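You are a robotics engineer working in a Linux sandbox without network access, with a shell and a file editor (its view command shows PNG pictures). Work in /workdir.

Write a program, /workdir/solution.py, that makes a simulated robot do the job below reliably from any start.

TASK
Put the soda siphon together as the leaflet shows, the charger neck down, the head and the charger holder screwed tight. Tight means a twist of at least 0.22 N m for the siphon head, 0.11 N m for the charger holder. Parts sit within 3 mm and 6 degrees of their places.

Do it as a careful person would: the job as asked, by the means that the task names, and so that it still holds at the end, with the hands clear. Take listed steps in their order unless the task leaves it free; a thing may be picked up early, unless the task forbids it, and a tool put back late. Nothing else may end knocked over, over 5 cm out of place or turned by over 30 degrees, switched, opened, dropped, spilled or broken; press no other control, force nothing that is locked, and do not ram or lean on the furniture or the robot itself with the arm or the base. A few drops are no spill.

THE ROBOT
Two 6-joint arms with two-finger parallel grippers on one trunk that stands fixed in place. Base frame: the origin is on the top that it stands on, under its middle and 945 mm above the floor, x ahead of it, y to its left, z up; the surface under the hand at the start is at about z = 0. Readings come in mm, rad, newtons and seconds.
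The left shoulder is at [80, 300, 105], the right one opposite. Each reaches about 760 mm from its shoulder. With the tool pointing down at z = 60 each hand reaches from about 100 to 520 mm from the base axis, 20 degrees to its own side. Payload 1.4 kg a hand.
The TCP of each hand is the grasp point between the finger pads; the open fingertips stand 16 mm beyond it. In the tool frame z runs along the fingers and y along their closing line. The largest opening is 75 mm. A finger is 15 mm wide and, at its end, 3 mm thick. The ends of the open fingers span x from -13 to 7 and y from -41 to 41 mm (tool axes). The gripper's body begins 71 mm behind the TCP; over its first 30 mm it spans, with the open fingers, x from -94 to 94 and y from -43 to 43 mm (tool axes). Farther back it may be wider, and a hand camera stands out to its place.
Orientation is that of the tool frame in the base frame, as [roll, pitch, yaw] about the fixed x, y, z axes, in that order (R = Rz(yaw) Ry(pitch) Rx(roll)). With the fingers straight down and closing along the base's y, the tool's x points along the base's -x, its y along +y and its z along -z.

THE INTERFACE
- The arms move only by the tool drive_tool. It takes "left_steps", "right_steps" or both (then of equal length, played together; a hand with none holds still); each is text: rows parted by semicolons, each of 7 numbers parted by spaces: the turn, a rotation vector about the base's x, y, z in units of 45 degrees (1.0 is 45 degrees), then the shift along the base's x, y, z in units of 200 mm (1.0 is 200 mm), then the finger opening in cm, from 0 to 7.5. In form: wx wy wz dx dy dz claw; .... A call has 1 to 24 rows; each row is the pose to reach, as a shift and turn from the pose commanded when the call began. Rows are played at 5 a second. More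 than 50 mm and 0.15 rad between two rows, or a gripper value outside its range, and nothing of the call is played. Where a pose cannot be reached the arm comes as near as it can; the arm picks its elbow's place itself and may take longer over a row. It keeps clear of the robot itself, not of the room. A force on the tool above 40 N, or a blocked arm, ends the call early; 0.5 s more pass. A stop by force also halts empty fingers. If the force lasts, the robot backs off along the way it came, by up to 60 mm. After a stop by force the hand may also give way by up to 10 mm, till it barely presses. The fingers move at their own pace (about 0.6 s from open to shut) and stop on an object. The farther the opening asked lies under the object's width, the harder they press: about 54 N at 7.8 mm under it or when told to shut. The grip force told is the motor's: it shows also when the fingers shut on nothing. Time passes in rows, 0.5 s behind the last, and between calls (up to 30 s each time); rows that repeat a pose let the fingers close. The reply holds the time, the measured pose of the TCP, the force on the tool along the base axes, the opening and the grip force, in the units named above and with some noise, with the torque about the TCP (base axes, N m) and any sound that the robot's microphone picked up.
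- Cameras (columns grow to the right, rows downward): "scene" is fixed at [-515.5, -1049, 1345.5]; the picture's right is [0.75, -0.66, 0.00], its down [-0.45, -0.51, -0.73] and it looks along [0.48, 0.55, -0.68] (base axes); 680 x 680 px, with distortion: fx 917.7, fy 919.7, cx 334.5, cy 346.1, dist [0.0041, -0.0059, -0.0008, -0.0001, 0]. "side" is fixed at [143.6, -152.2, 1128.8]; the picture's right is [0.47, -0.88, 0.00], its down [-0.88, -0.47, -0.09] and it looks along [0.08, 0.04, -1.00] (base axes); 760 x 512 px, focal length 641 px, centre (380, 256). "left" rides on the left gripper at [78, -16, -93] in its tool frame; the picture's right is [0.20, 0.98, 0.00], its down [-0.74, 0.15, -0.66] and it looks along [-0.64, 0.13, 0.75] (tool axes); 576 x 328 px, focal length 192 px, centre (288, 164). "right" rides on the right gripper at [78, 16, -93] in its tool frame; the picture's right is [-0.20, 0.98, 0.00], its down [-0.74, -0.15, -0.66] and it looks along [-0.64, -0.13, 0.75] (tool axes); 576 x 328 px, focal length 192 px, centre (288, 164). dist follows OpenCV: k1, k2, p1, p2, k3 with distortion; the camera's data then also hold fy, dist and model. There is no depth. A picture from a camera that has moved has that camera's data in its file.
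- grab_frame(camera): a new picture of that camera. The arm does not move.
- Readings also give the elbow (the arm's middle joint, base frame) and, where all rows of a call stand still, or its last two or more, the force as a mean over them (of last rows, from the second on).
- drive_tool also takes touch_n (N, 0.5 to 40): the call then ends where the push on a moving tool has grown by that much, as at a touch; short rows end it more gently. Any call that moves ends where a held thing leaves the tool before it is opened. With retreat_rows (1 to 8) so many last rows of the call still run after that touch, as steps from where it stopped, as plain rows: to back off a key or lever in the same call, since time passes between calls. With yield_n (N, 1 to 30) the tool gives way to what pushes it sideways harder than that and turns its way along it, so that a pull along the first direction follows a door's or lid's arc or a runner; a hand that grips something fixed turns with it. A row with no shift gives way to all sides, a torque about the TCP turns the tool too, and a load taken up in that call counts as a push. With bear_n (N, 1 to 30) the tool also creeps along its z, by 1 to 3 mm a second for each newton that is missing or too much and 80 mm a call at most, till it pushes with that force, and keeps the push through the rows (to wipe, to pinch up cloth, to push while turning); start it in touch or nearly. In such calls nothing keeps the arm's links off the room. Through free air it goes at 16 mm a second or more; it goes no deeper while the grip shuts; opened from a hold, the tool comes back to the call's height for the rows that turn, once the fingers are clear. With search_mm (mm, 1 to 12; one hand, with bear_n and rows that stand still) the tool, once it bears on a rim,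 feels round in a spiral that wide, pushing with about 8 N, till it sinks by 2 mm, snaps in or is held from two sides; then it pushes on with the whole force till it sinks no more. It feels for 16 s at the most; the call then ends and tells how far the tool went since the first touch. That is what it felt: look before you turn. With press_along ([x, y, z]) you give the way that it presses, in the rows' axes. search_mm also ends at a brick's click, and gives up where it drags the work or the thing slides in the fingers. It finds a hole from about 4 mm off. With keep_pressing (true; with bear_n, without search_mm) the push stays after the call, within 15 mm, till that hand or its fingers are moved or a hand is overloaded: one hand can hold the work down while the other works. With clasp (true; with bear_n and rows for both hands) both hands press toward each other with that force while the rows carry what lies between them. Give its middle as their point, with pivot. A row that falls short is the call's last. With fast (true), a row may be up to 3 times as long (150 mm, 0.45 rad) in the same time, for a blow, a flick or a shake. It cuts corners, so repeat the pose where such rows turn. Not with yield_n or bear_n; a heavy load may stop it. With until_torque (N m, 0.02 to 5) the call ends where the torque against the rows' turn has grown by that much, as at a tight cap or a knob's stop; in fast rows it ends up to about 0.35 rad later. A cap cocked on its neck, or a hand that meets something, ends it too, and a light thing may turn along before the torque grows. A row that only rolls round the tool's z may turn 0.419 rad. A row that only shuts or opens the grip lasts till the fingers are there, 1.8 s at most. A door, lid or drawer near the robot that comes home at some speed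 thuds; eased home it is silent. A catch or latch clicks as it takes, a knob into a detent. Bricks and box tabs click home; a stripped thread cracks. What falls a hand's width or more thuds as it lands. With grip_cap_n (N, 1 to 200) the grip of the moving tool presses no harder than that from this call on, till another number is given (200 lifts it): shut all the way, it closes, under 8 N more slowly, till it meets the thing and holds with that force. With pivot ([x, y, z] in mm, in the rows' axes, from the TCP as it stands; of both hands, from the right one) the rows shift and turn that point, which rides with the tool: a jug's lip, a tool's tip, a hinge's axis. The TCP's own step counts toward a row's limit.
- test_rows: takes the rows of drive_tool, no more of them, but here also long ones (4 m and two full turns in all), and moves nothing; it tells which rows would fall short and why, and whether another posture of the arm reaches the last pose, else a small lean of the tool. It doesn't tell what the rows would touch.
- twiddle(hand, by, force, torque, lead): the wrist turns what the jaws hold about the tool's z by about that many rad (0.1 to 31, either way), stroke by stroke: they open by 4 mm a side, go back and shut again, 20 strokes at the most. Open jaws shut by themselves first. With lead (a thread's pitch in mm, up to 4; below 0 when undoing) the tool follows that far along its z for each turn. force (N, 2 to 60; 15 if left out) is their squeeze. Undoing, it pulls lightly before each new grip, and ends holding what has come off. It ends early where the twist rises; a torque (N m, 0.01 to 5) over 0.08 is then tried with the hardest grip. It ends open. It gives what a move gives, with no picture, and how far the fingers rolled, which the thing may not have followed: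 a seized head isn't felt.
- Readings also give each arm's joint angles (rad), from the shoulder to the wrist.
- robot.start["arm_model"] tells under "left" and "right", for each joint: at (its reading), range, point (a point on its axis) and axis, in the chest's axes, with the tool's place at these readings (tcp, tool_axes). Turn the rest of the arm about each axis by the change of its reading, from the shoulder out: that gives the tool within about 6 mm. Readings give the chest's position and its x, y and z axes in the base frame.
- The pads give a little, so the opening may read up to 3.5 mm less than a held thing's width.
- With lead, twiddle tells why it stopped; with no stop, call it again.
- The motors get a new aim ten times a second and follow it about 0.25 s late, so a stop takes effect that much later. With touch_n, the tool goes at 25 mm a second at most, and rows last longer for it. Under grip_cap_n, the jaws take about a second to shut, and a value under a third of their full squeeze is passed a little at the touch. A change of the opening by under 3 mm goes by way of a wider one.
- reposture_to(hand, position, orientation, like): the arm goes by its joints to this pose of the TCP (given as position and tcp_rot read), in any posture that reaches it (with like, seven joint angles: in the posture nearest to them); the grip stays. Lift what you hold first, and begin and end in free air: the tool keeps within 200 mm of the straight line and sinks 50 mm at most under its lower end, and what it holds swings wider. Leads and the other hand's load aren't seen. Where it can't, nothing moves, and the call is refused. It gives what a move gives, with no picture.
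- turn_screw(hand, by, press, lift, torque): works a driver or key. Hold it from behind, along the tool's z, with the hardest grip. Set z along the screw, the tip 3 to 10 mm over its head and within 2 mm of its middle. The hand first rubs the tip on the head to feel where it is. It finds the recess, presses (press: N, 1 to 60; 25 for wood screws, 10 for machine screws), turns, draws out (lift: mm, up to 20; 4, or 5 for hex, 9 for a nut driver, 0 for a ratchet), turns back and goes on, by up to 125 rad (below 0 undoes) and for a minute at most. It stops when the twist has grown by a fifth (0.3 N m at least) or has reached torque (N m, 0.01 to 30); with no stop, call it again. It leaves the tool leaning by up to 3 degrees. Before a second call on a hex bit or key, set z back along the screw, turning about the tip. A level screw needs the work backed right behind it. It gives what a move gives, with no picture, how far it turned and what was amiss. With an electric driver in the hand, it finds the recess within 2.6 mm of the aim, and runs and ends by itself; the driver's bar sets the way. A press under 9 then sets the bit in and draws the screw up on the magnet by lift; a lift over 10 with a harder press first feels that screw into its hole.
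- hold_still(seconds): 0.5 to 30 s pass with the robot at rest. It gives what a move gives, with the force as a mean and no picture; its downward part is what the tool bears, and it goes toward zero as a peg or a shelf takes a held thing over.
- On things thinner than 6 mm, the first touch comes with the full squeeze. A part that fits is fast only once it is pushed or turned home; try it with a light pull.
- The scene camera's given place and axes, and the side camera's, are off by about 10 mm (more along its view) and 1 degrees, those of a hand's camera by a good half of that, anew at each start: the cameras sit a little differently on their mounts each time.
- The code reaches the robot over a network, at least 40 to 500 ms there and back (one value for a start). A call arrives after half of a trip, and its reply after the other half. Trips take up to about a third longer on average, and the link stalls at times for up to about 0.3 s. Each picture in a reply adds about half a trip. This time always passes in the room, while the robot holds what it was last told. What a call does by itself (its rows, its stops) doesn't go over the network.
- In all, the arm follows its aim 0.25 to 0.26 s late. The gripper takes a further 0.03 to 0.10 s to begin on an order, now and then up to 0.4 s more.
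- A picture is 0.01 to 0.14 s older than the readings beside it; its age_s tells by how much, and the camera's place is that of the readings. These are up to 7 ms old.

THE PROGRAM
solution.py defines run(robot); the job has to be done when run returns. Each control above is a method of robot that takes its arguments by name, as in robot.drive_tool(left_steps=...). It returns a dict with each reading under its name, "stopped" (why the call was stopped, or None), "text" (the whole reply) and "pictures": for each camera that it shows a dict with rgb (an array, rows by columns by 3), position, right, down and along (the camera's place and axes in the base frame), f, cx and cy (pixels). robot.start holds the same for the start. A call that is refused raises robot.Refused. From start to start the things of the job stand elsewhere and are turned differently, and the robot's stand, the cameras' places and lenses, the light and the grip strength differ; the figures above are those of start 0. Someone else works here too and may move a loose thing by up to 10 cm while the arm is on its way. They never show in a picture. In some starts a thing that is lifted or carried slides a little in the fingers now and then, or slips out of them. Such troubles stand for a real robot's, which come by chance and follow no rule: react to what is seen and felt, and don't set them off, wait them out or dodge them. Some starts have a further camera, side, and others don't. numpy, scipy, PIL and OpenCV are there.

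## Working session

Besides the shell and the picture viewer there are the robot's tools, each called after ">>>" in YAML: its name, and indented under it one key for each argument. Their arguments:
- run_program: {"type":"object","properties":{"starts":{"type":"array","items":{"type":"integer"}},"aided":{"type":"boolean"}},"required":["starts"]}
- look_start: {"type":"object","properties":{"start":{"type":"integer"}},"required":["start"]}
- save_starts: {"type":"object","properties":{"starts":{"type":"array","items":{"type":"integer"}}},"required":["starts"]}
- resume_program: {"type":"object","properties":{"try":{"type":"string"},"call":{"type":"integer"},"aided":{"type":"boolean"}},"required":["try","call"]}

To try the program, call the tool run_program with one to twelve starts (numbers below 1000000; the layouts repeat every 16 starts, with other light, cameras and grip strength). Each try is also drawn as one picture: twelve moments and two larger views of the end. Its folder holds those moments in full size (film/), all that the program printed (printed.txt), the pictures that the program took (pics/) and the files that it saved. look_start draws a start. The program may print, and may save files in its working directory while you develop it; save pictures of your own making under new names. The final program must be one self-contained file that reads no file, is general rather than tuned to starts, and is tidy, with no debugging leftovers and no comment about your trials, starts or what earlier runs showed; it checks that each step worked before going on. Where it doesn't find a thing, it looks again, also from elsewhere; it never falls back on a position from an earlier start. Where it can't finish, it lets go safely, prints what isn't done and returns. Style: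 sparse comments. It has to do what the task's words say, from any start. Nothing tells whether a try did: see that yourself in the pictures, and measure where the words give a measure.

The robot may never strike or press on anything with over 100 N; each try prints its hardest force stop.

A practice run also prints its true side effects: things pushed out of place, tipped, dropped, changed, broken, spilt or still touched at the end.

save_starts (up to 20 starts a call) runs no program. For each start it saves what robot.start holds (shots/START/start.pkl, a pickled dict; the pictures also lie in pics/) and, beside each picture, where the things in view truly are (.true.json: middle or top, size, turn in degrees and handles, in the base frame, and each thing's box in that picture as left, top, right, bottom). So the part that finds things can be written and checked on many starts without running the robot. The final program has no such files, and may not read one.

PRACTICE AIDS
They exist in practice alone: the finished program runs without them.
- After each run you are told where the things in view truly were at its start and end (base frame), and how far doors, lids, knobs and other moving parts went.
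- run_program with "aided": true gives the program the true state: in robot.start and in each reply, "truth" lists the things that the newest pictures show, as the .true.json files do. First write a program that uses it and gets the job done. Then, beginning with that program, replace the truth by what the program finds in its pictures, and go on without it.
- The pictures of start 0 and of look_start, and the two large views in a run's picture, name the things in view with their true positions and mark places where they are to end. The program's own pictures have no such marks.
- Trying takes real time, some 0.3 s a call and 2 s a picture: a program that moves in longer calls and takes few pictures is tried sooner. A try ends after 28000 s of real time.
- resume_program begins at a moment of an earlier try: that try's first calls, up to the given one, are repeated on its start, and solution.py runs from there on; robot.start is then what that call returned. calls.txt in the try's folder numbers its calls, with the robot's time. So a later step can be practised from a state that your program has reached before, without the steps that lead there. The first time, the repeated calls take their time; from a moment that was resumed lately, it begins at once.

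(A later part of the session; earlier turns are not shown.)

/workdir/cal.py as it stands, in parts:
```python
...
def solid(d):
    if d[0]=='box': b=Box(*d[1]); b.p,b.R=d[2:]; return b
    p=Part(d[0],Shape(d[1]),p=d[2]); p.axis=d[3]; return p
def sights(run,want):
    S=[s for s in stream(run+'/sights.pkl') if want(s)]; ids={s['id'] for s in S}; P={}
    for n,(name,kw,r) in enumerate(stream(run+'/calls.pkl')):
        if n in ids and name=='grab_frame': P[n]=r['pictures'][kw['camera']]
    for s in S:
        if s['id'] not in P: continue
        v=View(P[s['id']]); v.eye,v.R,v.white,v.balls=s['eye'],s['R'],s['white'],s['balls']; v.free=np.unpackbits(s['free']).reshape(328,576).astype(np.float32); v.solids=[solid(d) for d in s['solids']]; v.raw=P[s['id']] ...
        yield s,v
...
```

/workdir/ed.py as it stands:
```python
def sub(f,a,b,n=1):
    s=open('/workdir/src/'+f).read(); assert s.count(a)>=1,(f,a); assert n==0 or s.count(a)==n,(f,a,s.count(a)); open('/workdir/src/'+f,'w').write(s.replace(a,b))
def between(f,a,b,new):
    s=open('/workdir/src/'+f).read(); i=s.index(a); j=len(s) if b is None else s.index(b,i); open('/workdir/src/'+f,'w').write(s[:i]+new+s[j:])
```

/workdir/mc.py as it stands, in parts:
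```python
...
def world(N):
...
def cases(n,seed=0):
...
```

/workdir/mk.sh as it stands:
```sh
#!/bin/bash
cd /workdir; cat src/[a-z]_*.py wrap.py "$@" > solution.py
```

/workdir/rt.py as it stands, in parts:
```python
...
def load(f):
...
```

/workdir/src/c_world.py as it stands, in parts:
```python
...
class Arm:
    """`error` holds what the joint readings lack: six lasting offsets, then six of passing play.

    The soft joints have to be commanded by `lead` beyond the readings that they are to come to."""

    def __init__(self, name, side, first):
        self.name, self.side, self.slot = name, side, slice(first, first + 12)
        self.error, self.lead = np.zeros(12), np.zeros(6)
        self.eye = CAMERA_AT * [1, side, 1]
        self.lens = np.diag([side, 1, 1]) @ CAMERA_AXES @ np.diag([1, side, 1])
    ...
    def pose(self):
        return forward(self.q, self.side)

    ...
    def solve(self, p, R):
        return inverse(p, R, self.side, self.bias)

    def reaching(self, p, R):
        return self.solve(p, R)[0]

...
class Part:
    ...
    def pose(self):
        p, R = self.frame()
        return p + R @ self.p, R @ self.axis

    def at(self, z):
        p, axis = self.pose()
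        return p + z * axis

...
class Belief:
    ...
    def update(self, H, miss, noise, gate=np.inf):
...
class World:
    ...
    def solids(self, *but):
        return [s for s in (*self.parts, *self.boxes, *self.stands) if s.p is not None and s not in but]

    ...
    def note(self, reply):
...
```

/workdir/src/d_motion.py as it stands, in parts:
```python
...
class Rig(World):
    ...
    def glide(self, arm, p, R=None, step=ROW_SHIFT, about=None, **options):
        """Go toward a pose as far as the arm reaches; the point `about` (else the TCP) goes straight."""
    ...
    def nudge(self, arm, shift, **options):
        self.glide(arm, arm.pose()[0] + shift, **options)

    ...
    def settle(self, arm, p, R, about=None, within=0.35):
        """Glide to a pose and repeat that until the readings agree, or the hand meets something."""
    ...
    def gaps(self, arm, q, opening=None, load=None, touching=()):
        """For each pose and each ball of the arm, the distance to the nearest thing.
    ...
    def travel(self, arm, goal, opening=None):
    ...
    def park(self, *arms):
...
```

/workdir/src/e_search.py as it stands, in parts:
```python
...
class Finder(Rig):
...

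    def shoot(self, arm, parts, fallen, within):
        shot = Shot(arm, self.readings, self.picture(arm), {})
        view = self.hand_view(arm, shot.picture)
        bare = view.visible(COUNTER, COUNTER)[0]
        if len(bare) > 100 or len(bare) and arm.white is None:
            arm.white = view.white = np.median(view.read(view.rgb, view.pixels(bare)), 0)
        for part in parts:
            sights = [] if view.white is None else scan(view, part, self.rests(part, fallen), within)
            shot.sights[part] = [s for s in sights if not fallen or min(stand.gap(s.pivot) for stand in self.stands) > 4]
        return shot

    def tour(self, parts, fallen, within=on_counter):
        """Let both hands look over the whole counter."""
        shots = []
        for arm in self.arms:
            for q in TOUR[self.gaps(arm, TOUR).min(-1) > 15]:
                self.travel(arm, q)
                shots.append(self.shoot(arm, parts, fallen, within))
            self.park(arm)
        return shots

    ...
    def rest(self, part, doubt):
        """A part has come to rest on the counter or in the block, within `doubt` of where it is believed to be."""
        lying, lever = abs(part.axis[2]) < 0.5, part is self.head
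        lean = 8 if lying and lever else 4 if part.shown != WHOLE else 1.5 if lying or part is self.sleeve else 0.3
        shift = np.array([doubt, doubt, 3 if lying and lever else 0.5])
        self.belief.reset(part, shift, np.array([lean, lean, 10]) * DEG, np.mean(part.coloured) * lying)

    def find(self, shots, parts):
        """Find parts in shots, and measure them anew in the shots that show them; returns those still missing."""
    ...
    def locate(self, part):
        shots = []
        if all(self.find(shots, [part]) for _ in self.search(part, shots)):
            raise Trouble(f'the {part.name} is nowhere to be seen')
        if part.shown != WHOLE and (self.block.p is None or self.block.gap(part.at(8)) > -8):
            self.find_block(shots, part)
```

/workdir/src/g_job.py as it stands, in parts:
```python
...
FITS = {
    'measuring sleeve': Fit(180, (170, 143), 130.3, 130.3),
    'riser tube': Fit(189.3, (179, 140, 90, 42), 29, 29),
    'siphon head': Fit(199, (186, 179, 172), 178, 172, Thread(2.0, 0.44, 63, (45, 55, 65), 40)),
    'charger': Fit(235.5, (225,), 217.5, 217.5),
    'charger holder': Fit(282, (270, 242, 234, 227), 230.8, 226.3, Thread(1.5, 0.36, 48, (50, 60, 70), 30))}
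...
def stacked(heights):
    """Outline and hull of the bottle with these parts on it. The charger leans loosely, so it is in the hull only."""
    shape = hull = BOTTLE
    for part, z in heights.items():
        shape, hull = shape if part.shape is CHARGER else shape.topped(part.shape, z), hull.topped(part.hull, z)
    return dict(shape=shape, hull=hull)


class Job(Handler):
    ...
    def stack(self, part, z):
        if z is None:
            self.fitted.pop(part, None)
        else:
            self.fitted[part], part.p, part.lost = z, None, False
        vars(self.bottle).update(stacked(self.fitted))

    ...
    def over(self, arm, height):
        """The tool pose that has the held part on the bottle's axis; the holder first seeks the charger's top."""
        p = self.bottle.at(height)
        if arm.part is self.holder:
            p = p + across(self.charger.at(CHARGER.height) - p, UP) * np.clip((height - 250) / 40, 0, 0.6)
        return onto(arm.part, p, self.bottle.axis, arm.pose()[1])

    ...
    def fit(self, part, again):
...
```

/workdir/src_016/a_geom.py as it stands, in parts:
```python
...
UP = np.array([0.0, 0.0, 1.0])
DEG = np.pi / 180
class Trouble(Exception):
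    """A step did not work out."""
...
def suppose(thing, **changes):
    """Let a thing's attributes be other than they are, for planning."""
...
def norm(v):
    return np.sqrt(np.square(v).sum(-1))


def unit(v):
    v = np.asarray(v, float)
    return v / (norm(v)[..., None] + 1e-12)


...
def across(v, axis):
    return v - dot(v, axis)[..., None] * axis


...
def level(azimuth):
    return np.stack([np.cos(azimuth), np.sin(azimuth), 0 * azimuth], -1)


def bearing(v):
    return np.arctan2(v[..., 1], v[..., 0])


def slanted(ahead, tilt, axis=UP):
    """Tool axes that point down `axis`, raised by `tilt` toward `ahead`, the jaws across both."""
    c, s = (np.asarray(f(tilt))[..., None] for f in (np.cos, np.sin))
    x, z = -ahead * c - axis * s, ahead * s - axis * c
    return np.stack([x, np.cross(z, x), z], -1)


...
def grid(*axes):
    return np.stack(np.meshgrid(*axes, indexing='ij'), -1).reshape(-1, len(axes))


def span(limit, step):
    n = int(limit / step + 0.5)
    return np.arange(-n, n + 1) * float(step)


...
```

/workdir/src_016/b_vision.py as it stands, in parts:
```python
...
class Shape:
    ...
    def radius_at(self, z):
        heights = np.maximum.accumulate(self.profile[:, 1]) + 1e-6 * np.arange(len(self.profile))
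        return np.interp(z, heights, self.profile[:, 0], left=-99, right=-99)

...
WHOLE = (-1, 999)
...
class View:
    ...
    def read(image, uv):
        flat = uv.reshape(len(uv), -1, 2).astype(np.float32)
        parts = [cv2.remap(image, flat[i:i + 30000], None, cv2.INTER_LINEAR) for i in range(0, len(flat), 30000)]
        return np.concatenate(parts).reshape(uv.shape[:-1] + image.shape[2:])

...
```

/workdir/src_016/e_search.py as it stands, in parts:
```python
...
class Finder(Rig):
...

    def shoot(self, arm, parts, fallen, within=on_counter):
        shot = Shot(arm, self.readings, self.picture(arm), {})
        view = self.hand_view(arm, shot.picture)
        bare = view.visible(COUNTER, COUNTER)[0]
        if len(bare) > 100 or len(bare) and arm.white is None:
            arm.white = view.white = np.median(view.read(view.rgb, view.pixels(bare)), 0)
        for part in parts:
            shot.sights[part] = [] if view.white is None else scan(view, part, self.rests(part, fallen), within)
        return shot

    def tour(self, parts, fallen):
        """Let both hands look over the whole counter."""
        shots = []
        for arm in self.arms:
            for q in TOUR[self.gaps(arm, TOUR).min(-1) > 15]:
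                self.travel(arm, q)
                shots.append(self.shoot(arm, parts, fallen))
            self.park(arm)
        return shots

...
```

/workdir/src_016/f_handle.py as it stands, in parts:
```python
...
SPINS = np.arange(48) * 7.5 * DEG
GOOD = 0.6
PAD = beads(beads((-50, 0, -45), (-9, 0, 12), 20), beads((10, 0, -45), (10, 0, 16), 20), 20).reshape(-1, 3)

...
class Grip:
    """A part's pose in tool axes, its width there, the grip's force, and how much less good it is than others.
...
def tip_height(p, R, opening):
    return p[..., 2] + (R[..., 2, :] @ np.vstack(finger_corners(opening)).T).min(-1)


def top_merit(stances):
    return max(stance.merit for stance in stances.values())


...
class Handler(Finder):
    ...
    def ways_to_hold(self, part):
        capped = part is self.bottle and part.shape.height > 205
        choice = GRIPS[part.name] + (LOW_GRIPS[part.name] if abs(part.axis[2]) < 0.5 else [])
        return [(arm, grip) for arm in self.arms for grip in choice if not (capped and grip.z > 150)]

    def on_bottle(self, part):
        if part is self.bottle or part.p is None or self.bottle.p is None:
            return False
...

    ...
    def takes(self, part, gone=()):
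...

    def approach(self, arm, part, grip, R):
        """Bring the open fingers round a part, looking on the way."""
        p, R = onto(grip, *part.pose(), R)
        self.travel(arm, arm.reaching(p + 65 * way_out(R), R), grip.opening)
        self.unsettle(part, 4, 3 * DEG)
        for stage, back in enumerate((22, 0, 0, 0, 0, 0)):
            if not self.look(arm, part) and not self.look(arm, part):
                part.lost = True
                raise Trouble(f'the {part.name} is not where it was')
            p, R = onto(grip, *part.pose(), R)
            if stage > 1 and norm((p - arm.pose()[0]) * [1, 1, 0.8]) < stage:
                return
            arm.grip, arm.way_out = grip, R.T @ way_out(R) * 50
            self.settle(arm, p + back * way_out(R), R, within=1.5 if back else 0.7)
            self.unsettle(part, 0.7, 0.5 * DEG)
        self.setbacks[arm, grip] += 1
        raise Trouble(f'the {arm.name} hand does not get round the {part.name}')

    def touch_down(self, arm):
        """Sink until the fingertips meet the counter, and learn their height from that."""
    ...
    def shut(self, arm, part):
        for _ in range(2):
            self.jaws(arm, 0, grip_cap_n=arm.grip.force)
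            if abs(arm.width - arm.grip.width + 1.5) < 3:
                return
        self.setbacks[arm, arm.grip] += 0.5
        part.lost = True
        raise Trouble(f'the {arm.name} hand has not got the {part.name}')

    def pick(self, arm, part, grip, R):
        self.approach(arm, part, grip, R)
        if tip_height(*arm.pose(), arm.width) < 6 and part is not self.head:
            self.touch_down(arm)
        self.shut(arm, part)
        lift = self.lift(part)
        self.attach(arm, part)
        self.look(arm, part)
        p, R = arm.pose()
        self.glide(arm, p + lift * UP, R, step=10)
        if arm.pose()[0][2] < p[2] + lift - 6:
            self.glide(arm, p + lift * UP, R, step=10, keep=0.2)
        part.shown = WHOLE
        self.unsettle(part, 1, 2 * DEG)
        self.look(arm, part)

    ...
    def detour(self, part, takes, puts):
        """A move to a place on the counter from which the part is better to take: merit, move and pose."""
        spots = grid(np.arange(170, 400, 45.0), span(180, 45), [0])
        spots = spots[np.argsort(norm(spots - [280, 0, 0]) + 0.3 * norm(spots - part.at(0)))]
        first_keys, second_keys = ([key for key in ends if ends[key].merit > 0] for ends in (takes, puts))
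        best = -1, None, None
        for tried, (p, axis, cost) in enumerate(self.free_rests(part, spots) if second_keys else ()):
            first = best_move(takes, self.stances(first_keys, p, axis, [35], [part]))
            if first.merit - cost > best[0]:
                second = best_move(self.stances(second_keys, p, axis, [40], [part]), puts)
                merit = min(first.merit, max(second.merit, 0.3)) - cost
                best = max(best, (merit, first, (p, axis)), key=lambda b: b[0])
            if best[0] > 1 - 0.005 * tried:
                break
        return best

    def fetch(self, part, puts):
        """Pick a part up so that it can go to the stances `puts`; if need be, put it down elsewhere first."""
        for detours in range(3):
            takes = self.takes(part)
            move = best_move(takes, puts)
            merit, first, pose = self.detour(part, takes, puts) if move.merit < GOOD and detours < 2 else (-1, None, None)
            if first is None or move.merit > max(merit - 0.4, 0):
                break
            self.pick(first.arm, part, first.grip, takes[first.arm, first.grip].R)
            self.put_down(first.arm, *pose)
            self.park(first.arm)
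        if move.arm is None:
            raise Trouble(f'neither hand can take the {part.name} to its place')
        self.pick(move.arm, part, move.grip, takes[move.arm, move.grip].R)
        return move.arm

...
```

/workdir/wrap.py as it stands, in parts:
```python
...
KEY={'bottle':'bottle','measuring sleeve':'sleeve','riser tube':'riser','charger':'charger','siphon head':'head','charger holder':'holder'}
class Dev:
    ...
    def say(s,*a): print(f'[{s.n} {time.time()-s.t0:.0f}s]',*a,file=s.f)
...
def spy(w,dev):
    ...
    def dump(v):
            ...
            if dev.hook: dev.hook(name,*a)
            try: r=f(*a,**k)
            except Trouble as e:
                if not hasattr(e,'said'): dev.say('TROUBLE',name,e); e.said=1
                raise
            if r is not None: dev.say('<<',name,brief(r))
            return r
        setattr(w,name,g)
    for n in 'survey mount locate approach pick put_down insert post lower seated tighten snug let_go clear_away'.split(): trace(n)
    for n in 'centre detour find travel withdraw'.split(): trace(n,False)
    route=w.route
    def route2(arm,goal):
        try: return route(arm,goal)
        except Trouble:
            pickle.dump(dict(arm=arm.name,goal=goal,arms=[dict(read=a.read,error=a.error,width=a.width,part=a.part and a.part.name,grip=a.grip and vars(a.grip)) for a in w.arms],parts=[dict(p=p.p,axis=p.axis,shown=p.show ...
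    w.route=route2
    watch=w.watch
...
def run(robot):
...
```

```bash
cd /workdir; python3 - <<'E'
exec(open('ed.py').read())
sub('e_search.py','def tour(self, parts, fallen, within=on_counter):','def tour(self, parts, fallen):')
sub('e_search.py','shots.append(self.shoot(arm, parts, fallen, within))','shots.append(self.shoot(arm, parts, fallen))')
sub('e_search.py','def shoot(self, arm, parts, fallen, within):','def shoot(self, arm, parts, fallen, within=on_counter):')

sub('f_handle.py','GOOD = 0.6\n','GOOD, POOR = 0.6, 0.2\nMIDDLE = np.array([280.0, 0, 0])\n')
sub('f_handle.py','norm(spots - [280, 0, 0])','norm(spots - MIDDLE)')
sub('f_handle.py','''        self.setbacks[arm, grip] += 1
        raise Trouble(f'the {arm.name} hand does not get round''','''        raise Trouble(f'the {arm.name} hand does not get round''')
sub('f_handle.py','''        self.setbacks[arm, arm.grip] += 0.5
''','')
sub('f_handle.py','''        self.approach(arm, part, grip, R)
        if tip_height(*arm.pose(), arm.width) < 6 and part is not self.head:
            self.touch_down(arm)
        self.shut(arm, part)
''','''        try:
            self.approach(arm, part, grip, R)
            if tip_height(*arm.pose(), arm.width) < 6 and part is not self.head:
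                self.touch_down(arm)
            self.shut(arm, part)
        except Trouble:
            self.setbacks[arm, grip] += 1
            raise
''')
sub('f_handle.py','''    def fetch(self, part, puts):
        """Pick a part up so that it can go to the stances `puts`; if need be, put it down elsewhere first."""
''','''    def shoves(self, part):
        """Ways to push a part into the open with the shut fingertips: merit, arm, tool axes, start and end."""
        balls, middle = part.balls(), part.at(part.shape.height / 2)
        X, radii = balls[:, :3] - middle, balls[:, 3]
        azimuth, tilt = grid(span(np.pi, 20 * DEG), np.array([0, 20, 40, 55]) * DEG).T
        R = slanted(level(azimuth), tilt)
        p = across(middle, UP) + UP * ((0.7 * part.shape.height if part.axis[2] < -0.9 else 4) - tip_height(0 * UP, R, 0))[:, None]
        p -= across(16 * R[..., 2], UP)
        for ahead in level(np.arange(16) * np.pi / 8):
            back = (radii - X @ ahead)[np.abs(X @ np.cross(UP, ahead)) < radii + 8].max()
            slid = middle + X + np.linspace(0, back + 45, 5)[:, None, None] * ahead
            clear = np.array([(solid.gap(slid, hull=True) - radii).min(-1) for solid in self.solids(part)])
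            if (clear < np.minimum(clear[:, :1], 8) - 3).any():
                continue
            gain = min(clear[:, -1].min(), 90) / 60 - max(norm(slid[-1].mean(0) - MIDDLE) - 130, 0) / 60
            start, end = p - (back + 12) * ahead, p + 45 * ahead
            for arm in self.arms:
                q, room = arm.solve(np.array([start + 70 * UP, start + 30 * UP, start, (start + end) / 2, end, end + 70 * UP]), R)
                ok = np.flatnonzero(room.min(0) > 0.04)
                gap = np.minimum(self.gaps(arm, q[:3, ok], 0).min((0, 2)), self.gaps(arm, q[3:, ok], 0, touching=[part]).min((0, 2)))
                merit = np.minimum(gap, 14) / 10 + 2 * np.minimum(room.min(0)[ok], 0.2) - 0.3 * tilt[ok] + gain
                yield from ((m, arm, R[i], start[i], end[i]) for m, i in zip(merit[gap > 2], ok[gap > 2]))

    def shove(self, part):
        """Push a part that is hard to get hold of out into the open; one that stands upside down falls over."""
        best = max(self.shoves(part), key=lambda shove: shove[0] + self.random.uniform(0, 0.2), default=None)
        if best is None:
            return False
        _, arm, R, start, end = best
        self.travel(arm, arm.reaching(start + 70 * UP, R), 0)
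        part.lost = True
        try:
            self.settle(arm, start + 25 * UP, R, within=1.5)
            self.settle(arm, start, R, within=1.5)
            self.glide(arm, end, R, step=5)
            part.p = part.p + across(end - start, UP) / 2
        finally:
            self.nudge(arm, 70 * UP, step=18)
        self.park(arm)
        self.locate(part)
        return True

    def fetch(self, part, puts):
        """Pick a part up so that it can go to the stances `puts`; if need be, push it free or put it down elsewhere first."""
        for _ in range(3):
            loose = part is not self.bottle and part.shown == WHOLE and not self.on_bottle(part)
            if not loose or top_merit(self.takes(part)) > POOR or not self.shove(part):
                break
''')
E
cat > mc3.py <<'E'
from mc import *
def show(w,part,tag):
    t=time.time(); S=list(w.shoves(part)); b=max(S,key=lambda s:s[0],default=None)
    if b is None: print(tag,'NO SHOVE',time.time()-t); return False
    m,arm,R,s,e=b; a=unit(e-s); mid=part.at(part.shape.height/2)
    back=norm(e-s)-57; p0=part.p
    ext=max((-(part.p+z*part.axis-mid)@a+part.shape.radius_at(z)*norm(across(a,part.axis))) for z in (1,part.shape.height-1))
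    part.p=part.p+a*(45+ext); r=top_merit(w.takes(part))
    print(tag,len(S),'m%.2f'%m,arm.name,'az%.0f tilt%.0f'%(bearing(-R[:,0])/DEG,np.arccos(-R[2,2])/DEG),s,e,'-> %.2f'%r,'%.1fs'%(time.time()-t)); return r>POOR
if __name__=='__main__':
    C=Counter()
    for i,N,w,part,near,g in cases(int(sys.argv[1])):
        best=top_merit(w.takes(part))
        if best<=POOR:
            tag=f'{i} {N} {part.name} {part.at(part.shape.height/2)} {near} {g:.0f} {best:.2f}'
            ok=False
            for k in range(3):
                if ok:=show(w,part,tag if k==0 else '     again'): break
            C[ok]+=1
    print(C)
E
OMP_NUM_THREADS=1 python3 mc3.py 200
```

```text
1 2 riser tube [278.7  -1.9   9.3] block 3 -0.23 NO SHOVE 0.027400493621826172
     again NO SHOVE 0.027364492416381836
     again NO SHOVE 0.028469324111938477
7 3 siphon head [295.2 -99.2  22.6] bottle 0 -1.00 NO SHOVE 0.3486058712005615
     again NO SHOVE 0.5632936954498291
     again NO SHOVE 0.45809435844421387
14 4 charger holder [329.3 -17.1  16.7] bottle 1 -0.69 1 m0.93 right az120 tilt40 [322.7 -54.3  22. ] [351.7  15.5  22. ] -> 1.09 0.9s
15 6 measuring sleeve [345.2 -72.3  13.7] bottle 0 -0.19 NO SHOVE 0.022945165634155273
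     again NO SHOVE 0.02319478988647461
     again NO SHOVE 0.024822711944580078
18 6 charger [249.9 -21.3   9. ] bottle 0 -0.46 NO SHOVE 1.0280380249023438
     again NO SHOVE 0.9844553470611572
     again NO SHOVE 0.8569796085357666
19 6 charger holder [248.7  27.4  16.7] bottle 0 -0.14 NO SHOVE 0.7714648246765137
     again NO SHOVE 0.8277194499969482
     again NO SHOVE 0.8302512168884277
20 7 measuring sleeve [407.  -75.9  13.7] bottle 1 -0.42 NO SHOVE 0.2811887264251709
     again NO SHOVE 0.2817976474761963
     again NO SHOVE 0.2783656120300293
22 7 siphon head [309.1 -52.9  22.6] bottle 0 -1.00 19 m2.10 left az-80 tilt40 [368.1 -17.6  22. ] [265.7 -60.   22. ] -> 0.09 1.2s
     again 86 m3.06 right az60 tilt40 [ 258.7 -153.6   22. ] [215.7 -49.6  22. ] -> 1.26 1.3s
26 8 riser tube [420.9 -27.7   9.3] bottle 1 -0.20 49 m1.62 right az80 tilt20 [419.9 -49.6  22.8] [419.9  11.9  22.8] -> 1.15 0.7s
29 8 charger holder [340.6 -14.9  16.7] bottle 1 -0.14 NO SHOVE 0.740830659866333
     again NO SHOVE 0.723736047744751
     again NO SHOVE 0.7512402534484863
34 9 charger holder [360.7 -23.3  16.7] bottle 1 -0.47 NO SHOVE 0.3331935405731201
     again NO SHOVE 0.33861374855041504
     again NO SHOVE 0.33112430572509766
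41 15 riser tube [208.8 251.2   9.3] block 0 -0.29 5 m-1.40 left az80 tilt0 [191.  233.4  21.4] [240.6 283.   21.4] -> 1.28 0.3s
44 15 charger holder [244.6 -51.3  16.7] bottle 1 -0.84 NO SHOVE 0.9422445297241211
     again NO SHOVE 1.0115864276885986
     again NO SHOVE 1.0118765830993652
47 2 siphon head [ 323.3 -110.3   22.6] bottle 30 -0.50 45 m2.20 right az60 tilt40 [ 269.6 -167.8   22. ] [350.  -87.4  22. ] -> 0.35 0.6s
48 2 charger [239.6  55.8   9. ] block 0 -0.68 NO SHOVE 0.4602017402648926
     again NO SHOVE 0.5938711166381836
     again NO SHOVE 0.6264495849609375
53 2 charger [174.7 -71.9   9. ] bottle 0 -0.56 1 m0.45 right az20 tilt40 [154.3 -49.4  22. ] [ 182.3 -117.    22. ] -> -0.37 1.2s
     again 34 m1.64 left az0 tilt40 [ 170.6 -128.8   22. ] [ 233.2 -154.7   22. ] -> 0.96 1.2s
58 3 charger [267.9  48.5   9. ] bottle 1 -0.76 NO SHOVE 0.4328494071960449
     again NO SHOVE 0.4203755855560303
     again NO SHOVE 0.40533995628356934
64 4 charger holder [209.1 -46.7  16.7] bottle 0 -0.13 NO SHOVE 1.0940594673156738
     again NO SHOVE 1.124086618423462
     again NO SHOVE 1.0583219528198242
67 6 siphon head [363.7 -45.4  22.6] bottle 1 -1.00 NO SHOVE 0.35841822624206543
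     again NO SHOVE 0.375734806060791
     again NO SHOVE 0.39519333839416504
72 7 siphon head [ 431.8 -266.7   22.6] leaflet 4 -0.37 4 m-3.35 right az-80 tilt20 [ 430.9 -200.4   22.8] [ 430.9 -306.3   22.8] -> -0.23 0.3s
     again 28 m-1.51 right az-100 tilt0 [ 431.8 -405.2   21.4] [ 431.8 -299.8   21.4] -> -0.37 0.5s
     again 4 m-3.30 right az-80 tilt20 [ 430.9 -196.6   22.8] [ 430.9 -302.5   22.8] -> -0.24 0.3s
74 7 charger holder [ 327.8 -157.8   16.7] bottle 1 -0.50 NO SHOVE 0.6881248950958252
     again NO SHOVE 0.7473053932189941
     again NO SHOVE 0.6740932464599609
82 9 siphon head [378.5   9.9  22.6] bottle 1 -0.90 NO SHOVE 0.26244521141052246
     again NO SHOVE 0.2563602924346924
     again NO SHOVE 0.22441744804382324
83 9 charger [378.3 -21.3   9. ] bottle 1 -0.95 NO SHOVE 0.24233293533325195
     again NO SHOVE 0.2144002914428711
     again NO SHOVE 0.22077655792236328
84 9 charger holder [401.8 -33.3  16.7] leaflet 1 -0.80 NO SHOVE 0.2925286293029785
     again NO SHOVE 0.259443998336792
     again NO SHOVE 0.2840414047241211
85 10 measuring sleeve [259.6 124.4  13.7] bottle 1 0.18 NO SHOVE 0.5784075260162354
     again NO SHOVE 0.5662994384765625
     again NO SHOVE 0.5400192737579346
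88 10 charger [204.3  61.5   9. ] bottle 2 -0.28 NO SHOVE 0.6134727001190186
     again NO SHOVE 0.5730822086334229
     again NO SHOVE 0.5836687088012695
90 15 measuring sleeve [159.1  33.7  13.7] bottle 12 0.10 4 m0.91 left az-60 tilt40 [174.3  91.8  22. ] [136.7   1.   22. ] -> 1.28 1.3s
91 15 riser tube [250.7  78.9   9.3] block 1 -0.24 NO SHOVE 0.023817777633666992
     again NO SHOVE 0.025005340576171875
     again NO SHOVE 0.02487659454345703
92 15 siphon head [152.  -29.3  22.6] bottle 0 -0.98 NO SHOVE 0.4285244941711426
     again NO SHOVE 0.3934667110443115
     again NO SHOVE 0.416182279586792
93 15 charger [175.  108.9   9. ] block 22 0.05 12 m0.84 left az-40 tilt40 [189.7 124.9  22. ] [125.5  98.3  22. ] -> 1.27 1.0s
94 15 charger holder [209.9 -66.4  16.7] bottle 1 -1.00 2 m1.42 right az100 tilt40 [162.1 -76.5  22. ] [256.6 -76.5  22. ] -> 1.20 1.4s
97 2 siphon head [ 316.8 -108.5   22.6] bottle 28 -1.00 38 m1.95 right az60 tilt40 [ 286.2 -179.    22. ] [328.9 -75.8  22. ] -> 1.21 0.8s
98 2 charger [178.4 -79.3   9. ] bottle 1 -0.94 NO SHOVE 0.8923680782318115
     again NO SHOVE 0.8244178295135498
     again NO SHOVE 0.9717192649841309
99 2 charger holder [ 179.4 -183.6   16.7] leaflet 54 -0.36 51 m1.51 left az-20 tilt40 [ 141.9 -168.6   22. ] [ 211.3 -197.3   22. ] -> 1.26 1.1s
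101 2 riser tube [205.6 234.6   9.3] block 0 -0.57 1 m-1.09 left az-80 tilt40 [180.2 234.9  22. ] [245.4 261.9  22. ] -> 1.28 0.6s
102 2 siphon head [159.7 257.   22.6] block 0 -0.35 NO SHOVE 0.15047240257263184
     again NO SHOVE 0.13420653343200684
     again NO SHOVE 0.16865086555480957
103 2 charger [189.2 -75.7   9. ] bottle 0 -0.37 NO SHOVE 1.1862750053405762
     again NO SHOVE 1.2248425483703613
     again NO SHOVE 1.2915318012237549
107 3 siphon head [368.3 -44.5  22.6] bottle 1 -1.00 NO SHOVE 0.33325719833374023
     again NO SHOVE 0.3495938777923584
     again NO SHOVE 0.4116671085357666
108 3 charger [226.2   1.    9. ] bottle 1 -0.52 NO SHOVE 0.8875463008880615
     again NO SHOVE 1.0714337825775146
     again NO SHOVE 0.9443645477294922
112 4 siphon head [323.7   0.8  22.6] bottle 0 -1.00 4 m1.82 right az120 tilt40 [328.9 -76.6  22. ] [328.9  36.9  22. ] -> -0.10 0.4s
     again 18 m1.73 left az-60 tilt40 [291.9 140.3  22. ] [335.8  34.3  22. ] -> -1.00 0.6s
     again 16 m1.77 left az-80 tilt40 [347.4  84.   22. ] [347.4 -29.5  22. ] -> 0.02 0.5s
115 6 measuring sleeve [241.4 -44.5  13.7] bottle 0 -0.25 6 m1.54 right az0 tilt40 [231.1 -92.6  22. ] [231.1   0.5  22. ] -> 1.11 1.3s
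117 6 siphon head [ 243.1 -150.    22.6] charger holder 30 -0.31 17 m1.04 right az-20 tilt0 [ 307.5 -176.7   21.4] [ 201.6 -132.8   21.4] -> 1.26 0.6s
122 7 siphon head [406.   -6.2  22.6] leaflet 21 -0.65 NO SHOVE 0.23096060752868652
     again NO SHOVE 0.21790051460266113
     again NO SHOVE 0.2162928581237793
123 7 charger [ 306.4 -104.7    9. ] bottle 2 -0.66 NO SHOVE 0.9313075542449951
     again NO SHOVE 0.9741711616516113
     again NO SHOVE 0.8249106407165527
125 8 measuring sleeve [249.1 -82.2  13.7] bottle 1 -0.21 1 m0.33 right az20 tilt40 [222.4 -44.6  22. ] [ 256.7 -127.3   22. ] -> 1.21 1.1s
128 8 charger [230.5 294.8   9. ] block 10 -0.40 18 m-0.12 left az40 tilt0 [195.1 330.2  21.4] [262.3 263.   21.4] -> -0.14 0.6s
     again 36 m0.99 left az-80 tilt40 [247.3 286.4  22. ] [314.5 219.2  22. ] -> 1.24 0.7s
129 8 charger holder [355.4 -76.5  16.7] bottle 2 -0.21 NO SHOVE 0.5996181964874268
     again NO SHOVE 0.48962950706481934
     again NO SHOVE 0.5274555683135986
133 9 charger [392.8  -2.1   9. ] bottle 1 -1.00 NO SHOVE 0.28464555740356445
     again NO SHOVE 0.3474762439727783
     again NO SHOVE 0.31685519218444824
135 10 measuring sleeve [200.4 119.   13.7] bottle 1 -0.38 NO SHOVE 0.32175469398498535
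     again NO SHOVE 0.3430156707763672
     again NO SHOVE 0.39450812339782715
138 10 charger [117.2  75.6   9. ] block 10 -0.31 NO SHOVE 0.9962692260742188
     again NO SHOVE 0.9342362880706787
     again NO SHOVE 0.7721772193908691
143 15 charger [271.8  67.9   9. ] block 1 -0.09 NO SHOVE 0.22926735877990723
     again NO SHOVE 0.27073121070861816
     again NO SHOVE 0.21480607986450195
144 15 charger holder [283.5   5.   16.7] bottle 1 0.11 NO SHOVE 0.8306682109832764
     again NO SHOVE 0.8348982334136963
     again NO SHOVE 0.843374490737915
148 2 charger [295.   16.8   9. ] bottle 1 -0.94 NO SHOVE 0.8933322429656982
     again NO SHOVE 1.5356650352478027
     again NO SHOVE 1.478926658630371
152 2 siphon head [197.2 -89.1  22.6] bottle 1 -0.74 14 m1.43 right az40 tilt40 [ 234.7 -141.1   22. ] [157.5 -63.9  22. ] -> 1.28 1.0s
155 3 measuring sleeve [289.4 -85.5  13.7] bottle 0 0.17 NO SHOVE 0.37590909004211426
     again NO SHOVE 0.38197946548461914
     again NO SHOVE 0.3977510929107666
158 3 charger [228.9  57.8   9. ] bottle 21 -0.17 10 m1.93 left az-40 tilt40 [247.2  64.5  22. ] [176.   64.5  22. ] -> 1.29 1.2s
160 4 measuring sleeve [301.3  20.6  13.7] bottle 0 -0.21 NO SHOVE 0.7123897075653076
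     again NO SHOVE 0.7047843933105469
     again NO SHOVE 0.6118440628051758
164 4 charger holder [232.6 -59.9  16.7] bottle 1 -0.34 NO SHOVE 0.8452847003936768
     again NO SHOVE 0.8523778915405273
     again NO SHOVE 0.7792067527770996
167 6 siphon head [ 247.1 -188.5   22.6] charger holder 1 -0.57 8 m0.27 right az80 tilt0 [ 308.6 -214.    21.4] [ 205.5 -171.3   21.4] -> 0.94 0.6s
168 6 charger [253.7 -15.4   9. ] bottle 1 -0.27 NO SHOVE 0.8826026916503906
     again NO SHOVE 0.8994762897491455
     again NO SHOVE 0.8368847370147705
173 7 charger [402.9 -68.5   9. ] bottle 2 -0.79 NO SHOVE 0.4979112148284912
     again NO SHOVE 0.2986769676208496
     again NO SHOVE 0.2386622428894043
178 8 charger [220.1  -8.8   9. ] bottle 0 -0.41 NO SHOVE 0.8871729373931885
     again NO SHOVE 0.997006893157959
     again NO SHOVE 1.294158697128296
179 8 charger holder [342.4 -31.3  16.7] bottle 2 -0.02 NO SHOVE 0.7953441143035889
     again NO SHOVE 0.7808585166931152
     again NO SHOVE 0.691763162612915
180 9 measuring sleeve [178.5 -27.   13.7] siphon head 0 -0.14 NO SHOVE 1.3029558658599854
     again NO SHOVE 1.1865103244781494
     again NO SHOVE 1.1590960025787354
182 9 siphon head [311.6 -43.4  22.6] bottle 1 -0.06 2 m1.44 right az100 tilt40 [378.1 -53.5  22. ] [268.4 -53.5  22. ] -> 1.24 0.5s
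183 9 charger [403.5  83.7   9. ] bottle 35 -0.44 2 m0.72 left az80 tilt0 [393.6 107.6  21.4] [420.7  42.1  21.4] -> -1.00 0.9s
     again 1 m0.66 left az-100 tilt40 [430.   11.8  22. ] [430.   79.1  22. ] -> -0.43 0.6s
     again 29 m0.96 left az60 tilt0 [437.9  98.6  21.4] [411.   33.7  21.4] -> -1.00 1.0s
188 10 charger [335.   91.4   9. ] bottle 0 -1.00 NO SHOVE 0.5127933025360107
     again NO SHOVE 0.6030588150024414
     again NO SHOVE 0.6037123203277588
189 10 charger holder [219.7  19.5  16.7] bottle 1 -0.35 NO SHOVE 0.8643627166748047
     again NO SHOVE 0.7963151931762695
     again NO SHOVE 0.8823716640472412
193 15 charger [272.2 -10.9   9. ] charger holder 0 -0.94 NO SHOVE 0.19740605354309082
     again NO SHOVE 0.2427361011505127
     again NO SHOVE 0.2025468349456787
197 2 siphon head [298.5 -94.3  22.6] bottle 3 -1.00 11 m1.76 right az60 tilt40 [ 245.2 -151.3   22. ] [325.1 -71.4  22. ] -> 0.11 0.9s
     again 43 m2.47 right az-60 tilt0 [ 346.7 -113.    21.4] [346.7  -1.   21.4] -> 1.00 0.8s
198 2 charger [261.3  27.5   9. ] bottle 1 -0.59 NO SHOVE 0.44602394104003906
     again NO SHOVE 0.45950913429260254
     again NO SHOVE 0.4704432487487793
Counter({False: 50, np.True_: 21})
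```

```bash
cd /workdir; sed -i 's/^        best=top_merit(w.takes(part))$/        w.bottle.p=np.array([-900.,0,0]); best=top_merit(w.takes(part))/' mc3.py; sed -i 's/if ok:=show(w,part,tag if k==0 else .     again.): break/p0=part.p\n                if (ok:=show(w,part,tag if k==0 else "     again")) or part.p is p0: break/' mc3.py; OMP_NUM_THREADS=1 python3 mc3.py 400
```

```text
41 15 riser tube [208.8 251.2   9.3] block 0 -0.29 5 m-1.40 left az80 tilt0 [191.  233.4  21.4] [240.6 283.   21.4] -> 1.28 0.4s
48 2 charger [239.6  55.8   9. ] block 0 0.16 82 m1.91 right az140 tilt40 [282.9  84.6  22. ] [215.7  17.4  22. ] -> 1.27 0.9s
67 6 siphon head [363.7 -45.4  22.6] bottle 1 -0.44 60 m2.63 left az0 tilt40 [331.3 -98.9  22. ] [370.6  -3.9  22. ] -> 0.77 0.6s
72 7 siphon head [ 431.8 -266.7   22.6] leaflet 4 -0.37 22 m-0.50 right az-100 tilt0 [ 431.8 -327.1   21.4] [ 431.8 -221.7   21.4] -> -0.49 0.4s
     again 20 m0.26 right az80 tilt20 [ 430.9 -250.5   22.8] [ 430.9 -145.1   22.8] -> -0.50 0.4s
     again 23 m0.62 right az0 tilt40 [ 421.5 -163.2   22. ] [421.5 -57.8  22. ] -> -0.37 0.5s
101 2 riser tube [205.6 234.6   9.3] block 0 -0.57 1 m-1.09 left az-80 tilt40 [180.2 234.9  22. ] [245.4 261.9  22. ] -> 1.28 0.3s
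102 2 siphon head [159.7 257.   22.6] block 0 -0.35 NO SHOVE 0.09079170227050781
128 8 charger [230.5 294.8   9. ] block 10 -0.40 18 m-0.12 left az40 tilt0 [195.1 330.2  21.4] [262.3 263.   21.4] -> -0.14 0.4s
     again 36 m0.99 left az-80 tilt40 [247.3 286.4  22. ] [314.5 219.2  22. ] -> 1.24 0.4s
167 6 siphon head [ 247.1 -188.5   22.6] charger holder 1 -0.57 45 m2.01 right az-40 tilt40 [ 213.6 -243.7   22. ] [ 256.5 -140.3   22. ] -> 1.28 0.4s
180 9 measuring sleeve [178.5 -27.   13.7] siphon head 0 0.15 NO SHOVE 1.0166282653808594
206 3 riser tube [325.7 151.5   9.3] block 5 0.09 33 m1.96 left az20 tilt0 [284.4 251.3  21.4] [342.9 109.9  21.4] -> 1.23 0.6s
232 9 siphon head [297.5  93.4  22.6] block 0 -0.18 61 m2.11 left az20 tilt40 [243.9 133.9  22. ] [319.7  58.1  22. ] -> 1.28 0.5s
238 10 charger [112.1  82.2   9. ] block 0 -0.16 4 m1.23 right az120 tilt40 [75.5 90.5 22. ] [158.8  56.   22. ] -> 1.22 0.5s
242 15 siphon head [ 143.1 -194.5   22.6] leaflet 19 -1.00 21 m1.01 left az-40 tilt40 [  71.6 -161.6   22. ] [ 176.8 -205.1   22. ] -> -0.78 0.4s
     again 66 m2.93 right az80 tilt20 [ 199.9 -287.7   22.8] [ 199.9 -178.9   22.8] -> 1.23 0.4s
253 2 charger [156.  222.4   9. ] block 1 -0.12 NO SHOVE 0.16011857986450195
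270 7 measuring sleeve [577.9 -88.9  13.7] leaflet 0 -1.00 NO SHOVE 0.21048760414123535
278 8 charger [169.4 193.    9. ] block 10 -0.46 12 m0.68 left az-140 tilt0 [169.4 219.8  21.4] [169.4 148.   21.4] -> 1.27 0.4s
295 2 measuring sleeve [246.3 205.9  13.7] block 0 -0.11 3 m1.27 left az20 tilt0 [226.6 253.5  21.4] [263.5 164.4  21.4] -> 0.43 0.9s
316 6 riser tube [430.2 -35.8   9.3] bottle 1 -0.73 16 m1.59 left az-40 tilt40 [428.6 -44.5  22. ] [405.1  12.3  22. ] -> 1.27 0.7s
323 7 charger [436.8  88.9   9. ] block 16 0.11 47 m1.42 left az20 tilt20 [477.2 105.9  22.8] [390.1  69.8  22.8] -> 1.28 0.7s
328 8 charger [296.8 192.7   9. ] block 1 -0.46 NO SHOVE 0.49686408042907715
337 10 siphon head [ 481.5 -237.8   22.6] leaflet 0 -1.00 NO SHOVE 0.38012170791625977
343 15 charger [274.8  -3.9   9. ] bottle 1 -0.20 27 m1.92 right az0 tilt40 [264.5  46.1  22. ] [264.5 -48.9  22. ] -> 1.26 0.8s
363 4 charger [554.5  78.1   9. ] leaflet 0 -1.00 NO SHOVE 0.41185927391052246
371 7 riser tube [ 613.9 -141.1    9.3] leaflet 0 -1.00 NO SHOVE 0.25342845916748047
Counter({np.True_: 15, np.False_: 9})
```

```bash
cd /workdir; sed -i "s/'survey mount locate approach pick put_down insert post lower seated tighten snug let_go clear_away'/'survey mount locate approach pick put_down insert post lower seated tighten snug let_go clear_away shove'/" wrap.py; cat > x7.py <<'E'
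def HOOK(w,dev):
    for part in w.parts[1:1+DONE]: w.stack(part,FITS[part.name].home); w.to_do.remove(part)
    survey=w.survey
    def survey2():
        with suppose(w,parts=tuple(p for p in w.parts if p not in w.fitted)): survey()
    w.survey=survey2; locate=w.locate; fit=w.fit
    def locate2(part):
        try: locate(part)
        except Trouble: t=dev.T.get(KEY[part.name],{}); dev.say('MISSING',part.name,t.get('centre'),t.get('tilt')); raise
        t=dev.T[KEY[part.name]]; m=part.at(part.shape.height/2); dev.say('FOUND',part.name,m,part.axis,'true',t['centre'],t['tilt'])
    w.locate=locate2
    def fit2(part,again):
        fit(part,again); w.to_do[:]=[part]; w.tighten=lambda p:None
    w.fit=fit2
E
echo "DONE=2" > x7n.py; ./mk.sh x7.py x7n.py; grep -n "^ *27[0-9]\b" runs/016_start192/calls.txt | head; head -5 runs/016_start192/calls.txt; grep -n "^ *32[01]\b" runs/016_start202/calls.txt | cut -c1-100
```

```text
270:270 513.5 s drive_tool
271:271 514.3 s drive_tool
272:272 515.8 s drive_tool
273:273 517.1 s drive_tool
274:274 520.4 s drive_tool
275:275 524.6 s drive_tool
276:276 524.8 s grab_frame
277:277 531.8 s drive_tool
278:278 531.9 s grab_frame
279:279 536.3 s drive_tool
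1 1.9 s drive_tool
2 3.8 s drive_tool
3 7.4 s drive_tool
4 11.2 s drive_tool
5 11.3 s grab_frame
320:320 599.8 s grab_frame
321:321 604.4 s drive_tool
```

>>> resume_program:
  try: "016_start192"
  call: 274
  aided: true

```text
start 192: the program ran to its end; ended at 602 s after 28 calls; force stops 0; side effects: none; picture: runs/017_start192/film.png
truly, at the start (base frame, mm): siphon bottle middle [287.0, -187.0, 90.0], turned 32.0 degrees; measuring sleeve middle [199.0, 26.0, 31.0], turned -115.0 degrees; riser tube middle [249.0, 29.0, 91.0], turned -118.0 degrees; gas charger middle [226.0, -15.0, 68.0], turned -118.0 degrees; siphon head middle [394.0, 27.0, 32.0], turned 107.0 degrees; charger holder middle [141.0, -56.0, 33.0], turned 86.0 degrees; leaflet middle [558.0, -302.0, 133.0], turned -91.0 degrees; parts block middle [249.0, 29.0, 26.0], turned -118.0 degrees; napkin caddy middle [725.0, 315.0, -59.0], turned -90.0 degrees; short straw middle [706.0, 475.0, -52.0], turned -75.0 degrees
truly, at the end (base frame, mm): siphon bottle middle [343.0, -72.0, 90.0], turned 43.0 degrees; measuring sleeve middle [157.0, -2.0, 14.0], turned -129.0 degrees; riser tube middle [286.0, -117.0, 9.0], turned 0.0 degrees; gas charger middle [226.0, -16.0, 68.0], turned -118.0 degrees; siphon head middle [389.0, -17.0, 22.0], turned 140.0 degrees; charger holder middle [141.0, -56.0, 33.0], turned 86.0 degrees; leaflet middle [558.0, -302.0, 133.0], turned -91.0 degrees; parts block middle [249.0, 29.0, 26.0], turned -118.0 degrees
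ool(met))
    ~~~~~~~~~~^^^^^^^^^^^^^^^^^
  File "solution.py", line 2096, in g
    try: r=f(*a,**k)
           ~^^^^^^^^
  File "solution.py", line 2005, in mount
    self.survey()
    ~~~~~~~~~~~^^
  File "solution.py", line 2134, in survey2
    with suppose(w,parts=tuple(p for p in w.parts if p not in w.fitted)): survey()
                                                                          ~~~~~~^^
  File "solution.py", line 2096, in g
    try: r=f(*a,**k)
           ~^^^^^^^^
  File "solution.py", line 1263, in survey
    self.find_block(shots, self.charger if self.riser.lost else self.riser)
    ~~~~~~~~~~~~~~~^^^^^^^^^^^^^^^^^^^^^^^^^^^^^^^^^^^^^^^^^^^^^^^^^^^^^^^^
  File "solution.py", line 1240, in find_block
    places = np.c_[part.p[:2] + np.c_[x, y] + offset[:, None] * level(yaw)[:, :2], yaw]
                   ~~~~~~^^^^
TypeError: 'NoneType' object is not subscriptable
```

```bash
cd /workdir; python3 - <<'E'
exec(open('ed.py').read())
sub('f_handle.py',"if abs(part.axis[2]) < 0.5 else [])","if part.axis[2] < 0.5 else [])")
E
cat rp2.py; cat rp.py
```

```text
# replay and print the scans of a stretch:  rp2.py SOLUTION RUN from to
import sys,pickle,os
sol,run_,A,B=sys.argv[1:5]; src=open(sol).read(); D=f'/workdir/runs/{run_}'; os.makedirs(D+'/rp',exist_ok=True); f=open(D+'/calls.pkl','rb'); os.chdir(D+'/rp'); exec(src)
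class Rob:
    class Refused(Exception): pass
    def __init__(s): s.start=pickle.load(f)[2]; s.n=0
    def __getattr__(s,name):
        def call(**kw):
            n,k,rep=pickle.load(f); s.n+=1
            if s.n>int(B): sys.exit()
            assert n==name and set(k)==set(kw),(s.n,n,name)
            return rep
        return call
r=Rob(); w=Job(r); scan0=scan
def scan(view,part,*a,**k):
    S=scan0(view,part,*a,**k)
    if r.n>=int(A):
        for s in S: print(r.n,part.name,'merit %.2f q %.2f n %d col %.2f'%(s.merit,s.quality,s.count,colour_match(view,part,s)),s.rest[0],s.rest[1],'reach %.0f'%s.reach,flush=True)
    return S
w.assemble()
# replay a run through the program it was made with and dump every sighting:  rp.py SOLUTION RUN
import sys,pickle,os
sol,run_=sys.argv[1:3]; src=open(sol).read(); D=f'/workdir/runs/{run_}'; os.makedirs(D+'/rp',exist_ok=True); f=open(D+'/calls.pkl','rb'); os.chdir(D+'/rp'); exec(src)
class Rob:
    class Refused(Exception): pass
    def __init__(s): s.start=pickle.load(f)[2]; s.n=0
    def __getattr__(s,name):
        def call(**kw):
            n,k,rep=pickle.load(f); s.n+=1
            assert n==name and set(k)==set(kw),(s.n,n,name)
            for p in rep.get('pictures',{}).values(): p['id']=s.n
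            s.truth=rep.get('truth',[]); return rep
        return call
r=Rob(); w=Job(r); out=open(D+'/sights.pkl','wb'); sight=w.sight; hv=w.hand_view
def hand_view(arm,pic): v=hv(arm,pic); v.id=pic.get('id',0); return v
def desc(s): return ('box',s.half,s.p,s.R) if isinstance(s,Box) else (s.name,s.shape.profile,*s.pose())
def sight2(arm,view,part):
    s=sight(arm,view,part); p,axis=part.pose(); d=w.belief.doubt(part,arm,part.at(np.clip(part.shown,0,part.shape.height).mean()),axis)
    pickle.dump(dict(id=view.id,now=r.n,arm=arm.name,eye=view.eye,R=view.R,white=view.white,balls=view.balls,free=np.packbits(view.free>0),solids=[desc(x) for x in view.solids],name=part.name,fitted={k.name:v for k,v in w.fitted.items()},held=part.arm and part.arm.name,p=p,axis=axis,doubt=d,shown=part.shown,q=s.quality,n=s.count,sp=s.p,sa=s.axis,truth=r.truth),out); return s
w.sight,w.hand_view=sight2,hand_view
try: w.assemble()
except Exception as e: print(run_,'diverged',r.n,repr(e))
print(run_,'done',r.n)
```

```bash
cd /workdir; cat > snap.py <<'E'
# snap.py SOLUTION RUN N : replay a run with the program it was made with; save the world before call N+1
import sys,pickle,os
sol,run_,N=sys.argv[1:4]; src=open(sol).read(); D=f'/workdir/runs/{run_}'; os.makedirs(D+'/rp',exist_ok=True); f=open(D+'/calls.pkl','rb'); os.chdir(D+'/rp'); exec(src)
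def state(w): return dict(arms=[{k:(v.name if isinstance(v,Part) else vars(v) if isinstance(v,Grip) else v) for k,v in vars(a).items()} for a in w.arms],parts=[dict(p=p.p,axis=p.axis,shown=p.shown,lost=p.lost) for p in w.parts],boxes=[dict(p=b.p,R=b.R) for b in w.boxes],fitted={p.name:z for p,z in w.fitted.items()},P=w.belief.P,readings=w.readings)
class Rob:
    class Refused(Exception): pass
    def __init__(s): s.start=pickle.load(f)[2]; s.n=0
    def __getattr__(s,name):
        def call(**kw):
            if s.n>=int(N): pickle.dump(state(W[0]),open(f'{D}/state{N}.pkl','wb')); print('saved'); os._exit(0)
            n,k,rep=pickle.load(f); s.n+=1
            assert n==name and set(k)==set(kw),(s.n,n,name)
            return rep
        return call
W=[]; init=Job.__init__
def init2(s,r): init(s,r); W.append(s)
Job.__init__=init2
Dev.keep=lambda *a:None
run(Rob())
E
cat > ld.py <<'E'
from mc import *
def calls(run):
    f=open(f'/workdir/runs/{run}/calls.pkl','rb'); C=[]
    try:
        while 1: C.append(pickle.load(f))
    except EOFError: return C
def restore(run,N):
    d=pickle.load(open(f'/workdir/runs/{run}/state{N}.pkl','rb')); w=world(2); by={p.name:p for p in w.parts}
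    for p,v in zip(w.parts,d['parts']): vars(p).update(v)
    for p,v in zip(w.boxes,d['boxes']): vars(p).update(v)
    w.fitted={by[n]:z for n,z in d['fitted'].items()}; vars(w.bottle).update(stacked(w.fitted)); w.to_do=[p for p in w.to_do if p not in w.fitted]
    for a,v in zip(w.arms,d['arms']):
        vars(a).update(v); a.part=by.get(a.part); a.grip=a.grip and Grip(**a.grip)
        if a.part: a.part.arm=a
    w.belief.P=d['P']; w.readings=d['readings']; return w
def reshoot(w,C,a,b,part):
    shots=[]
    for i in range(a+1,b+1):
        name,kw,rep=C[i]
        if name!='grab_frame': w.note(rep); continue
        arm=getattr(w,kw['camera']); w.picture=lambda arm: rep['pictures'][arm.name]; shots.append(w.shoot(arm,[part],True))
        print(i,[('%.2f'%s.merit,s.rest[0],s.rest[1]) for s in shots[-1].sights[part] if s.merit>.3])
        if not w.find(shots,[part]): print('  FOUND',part.at(part.shape.height/2),part.axis)
    return shots
E
cat src_016/[a-z]_*.py wrap.py x6.py | sed 's/ clear_away shove/ clear_away/' > sol016.py; export OMP_NUM_THREADS=1; (python3 snap.py sol016.py 016_start192 274 &  python3 snap.py sol016.py 016_start206 302; wait); tail -2 runs/016_start192/rp/dev.txt | cut -c1-200
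```

```text
[274 173s] drive l 11 d [-96.3 240.8  -4.7] w71  P [291.  331.3 306.3] F [ 0.3 -0.2  1.8] Tz -0.01 0.02 g 74.6 0.1  
[274 173s] >> locate head t=520
```

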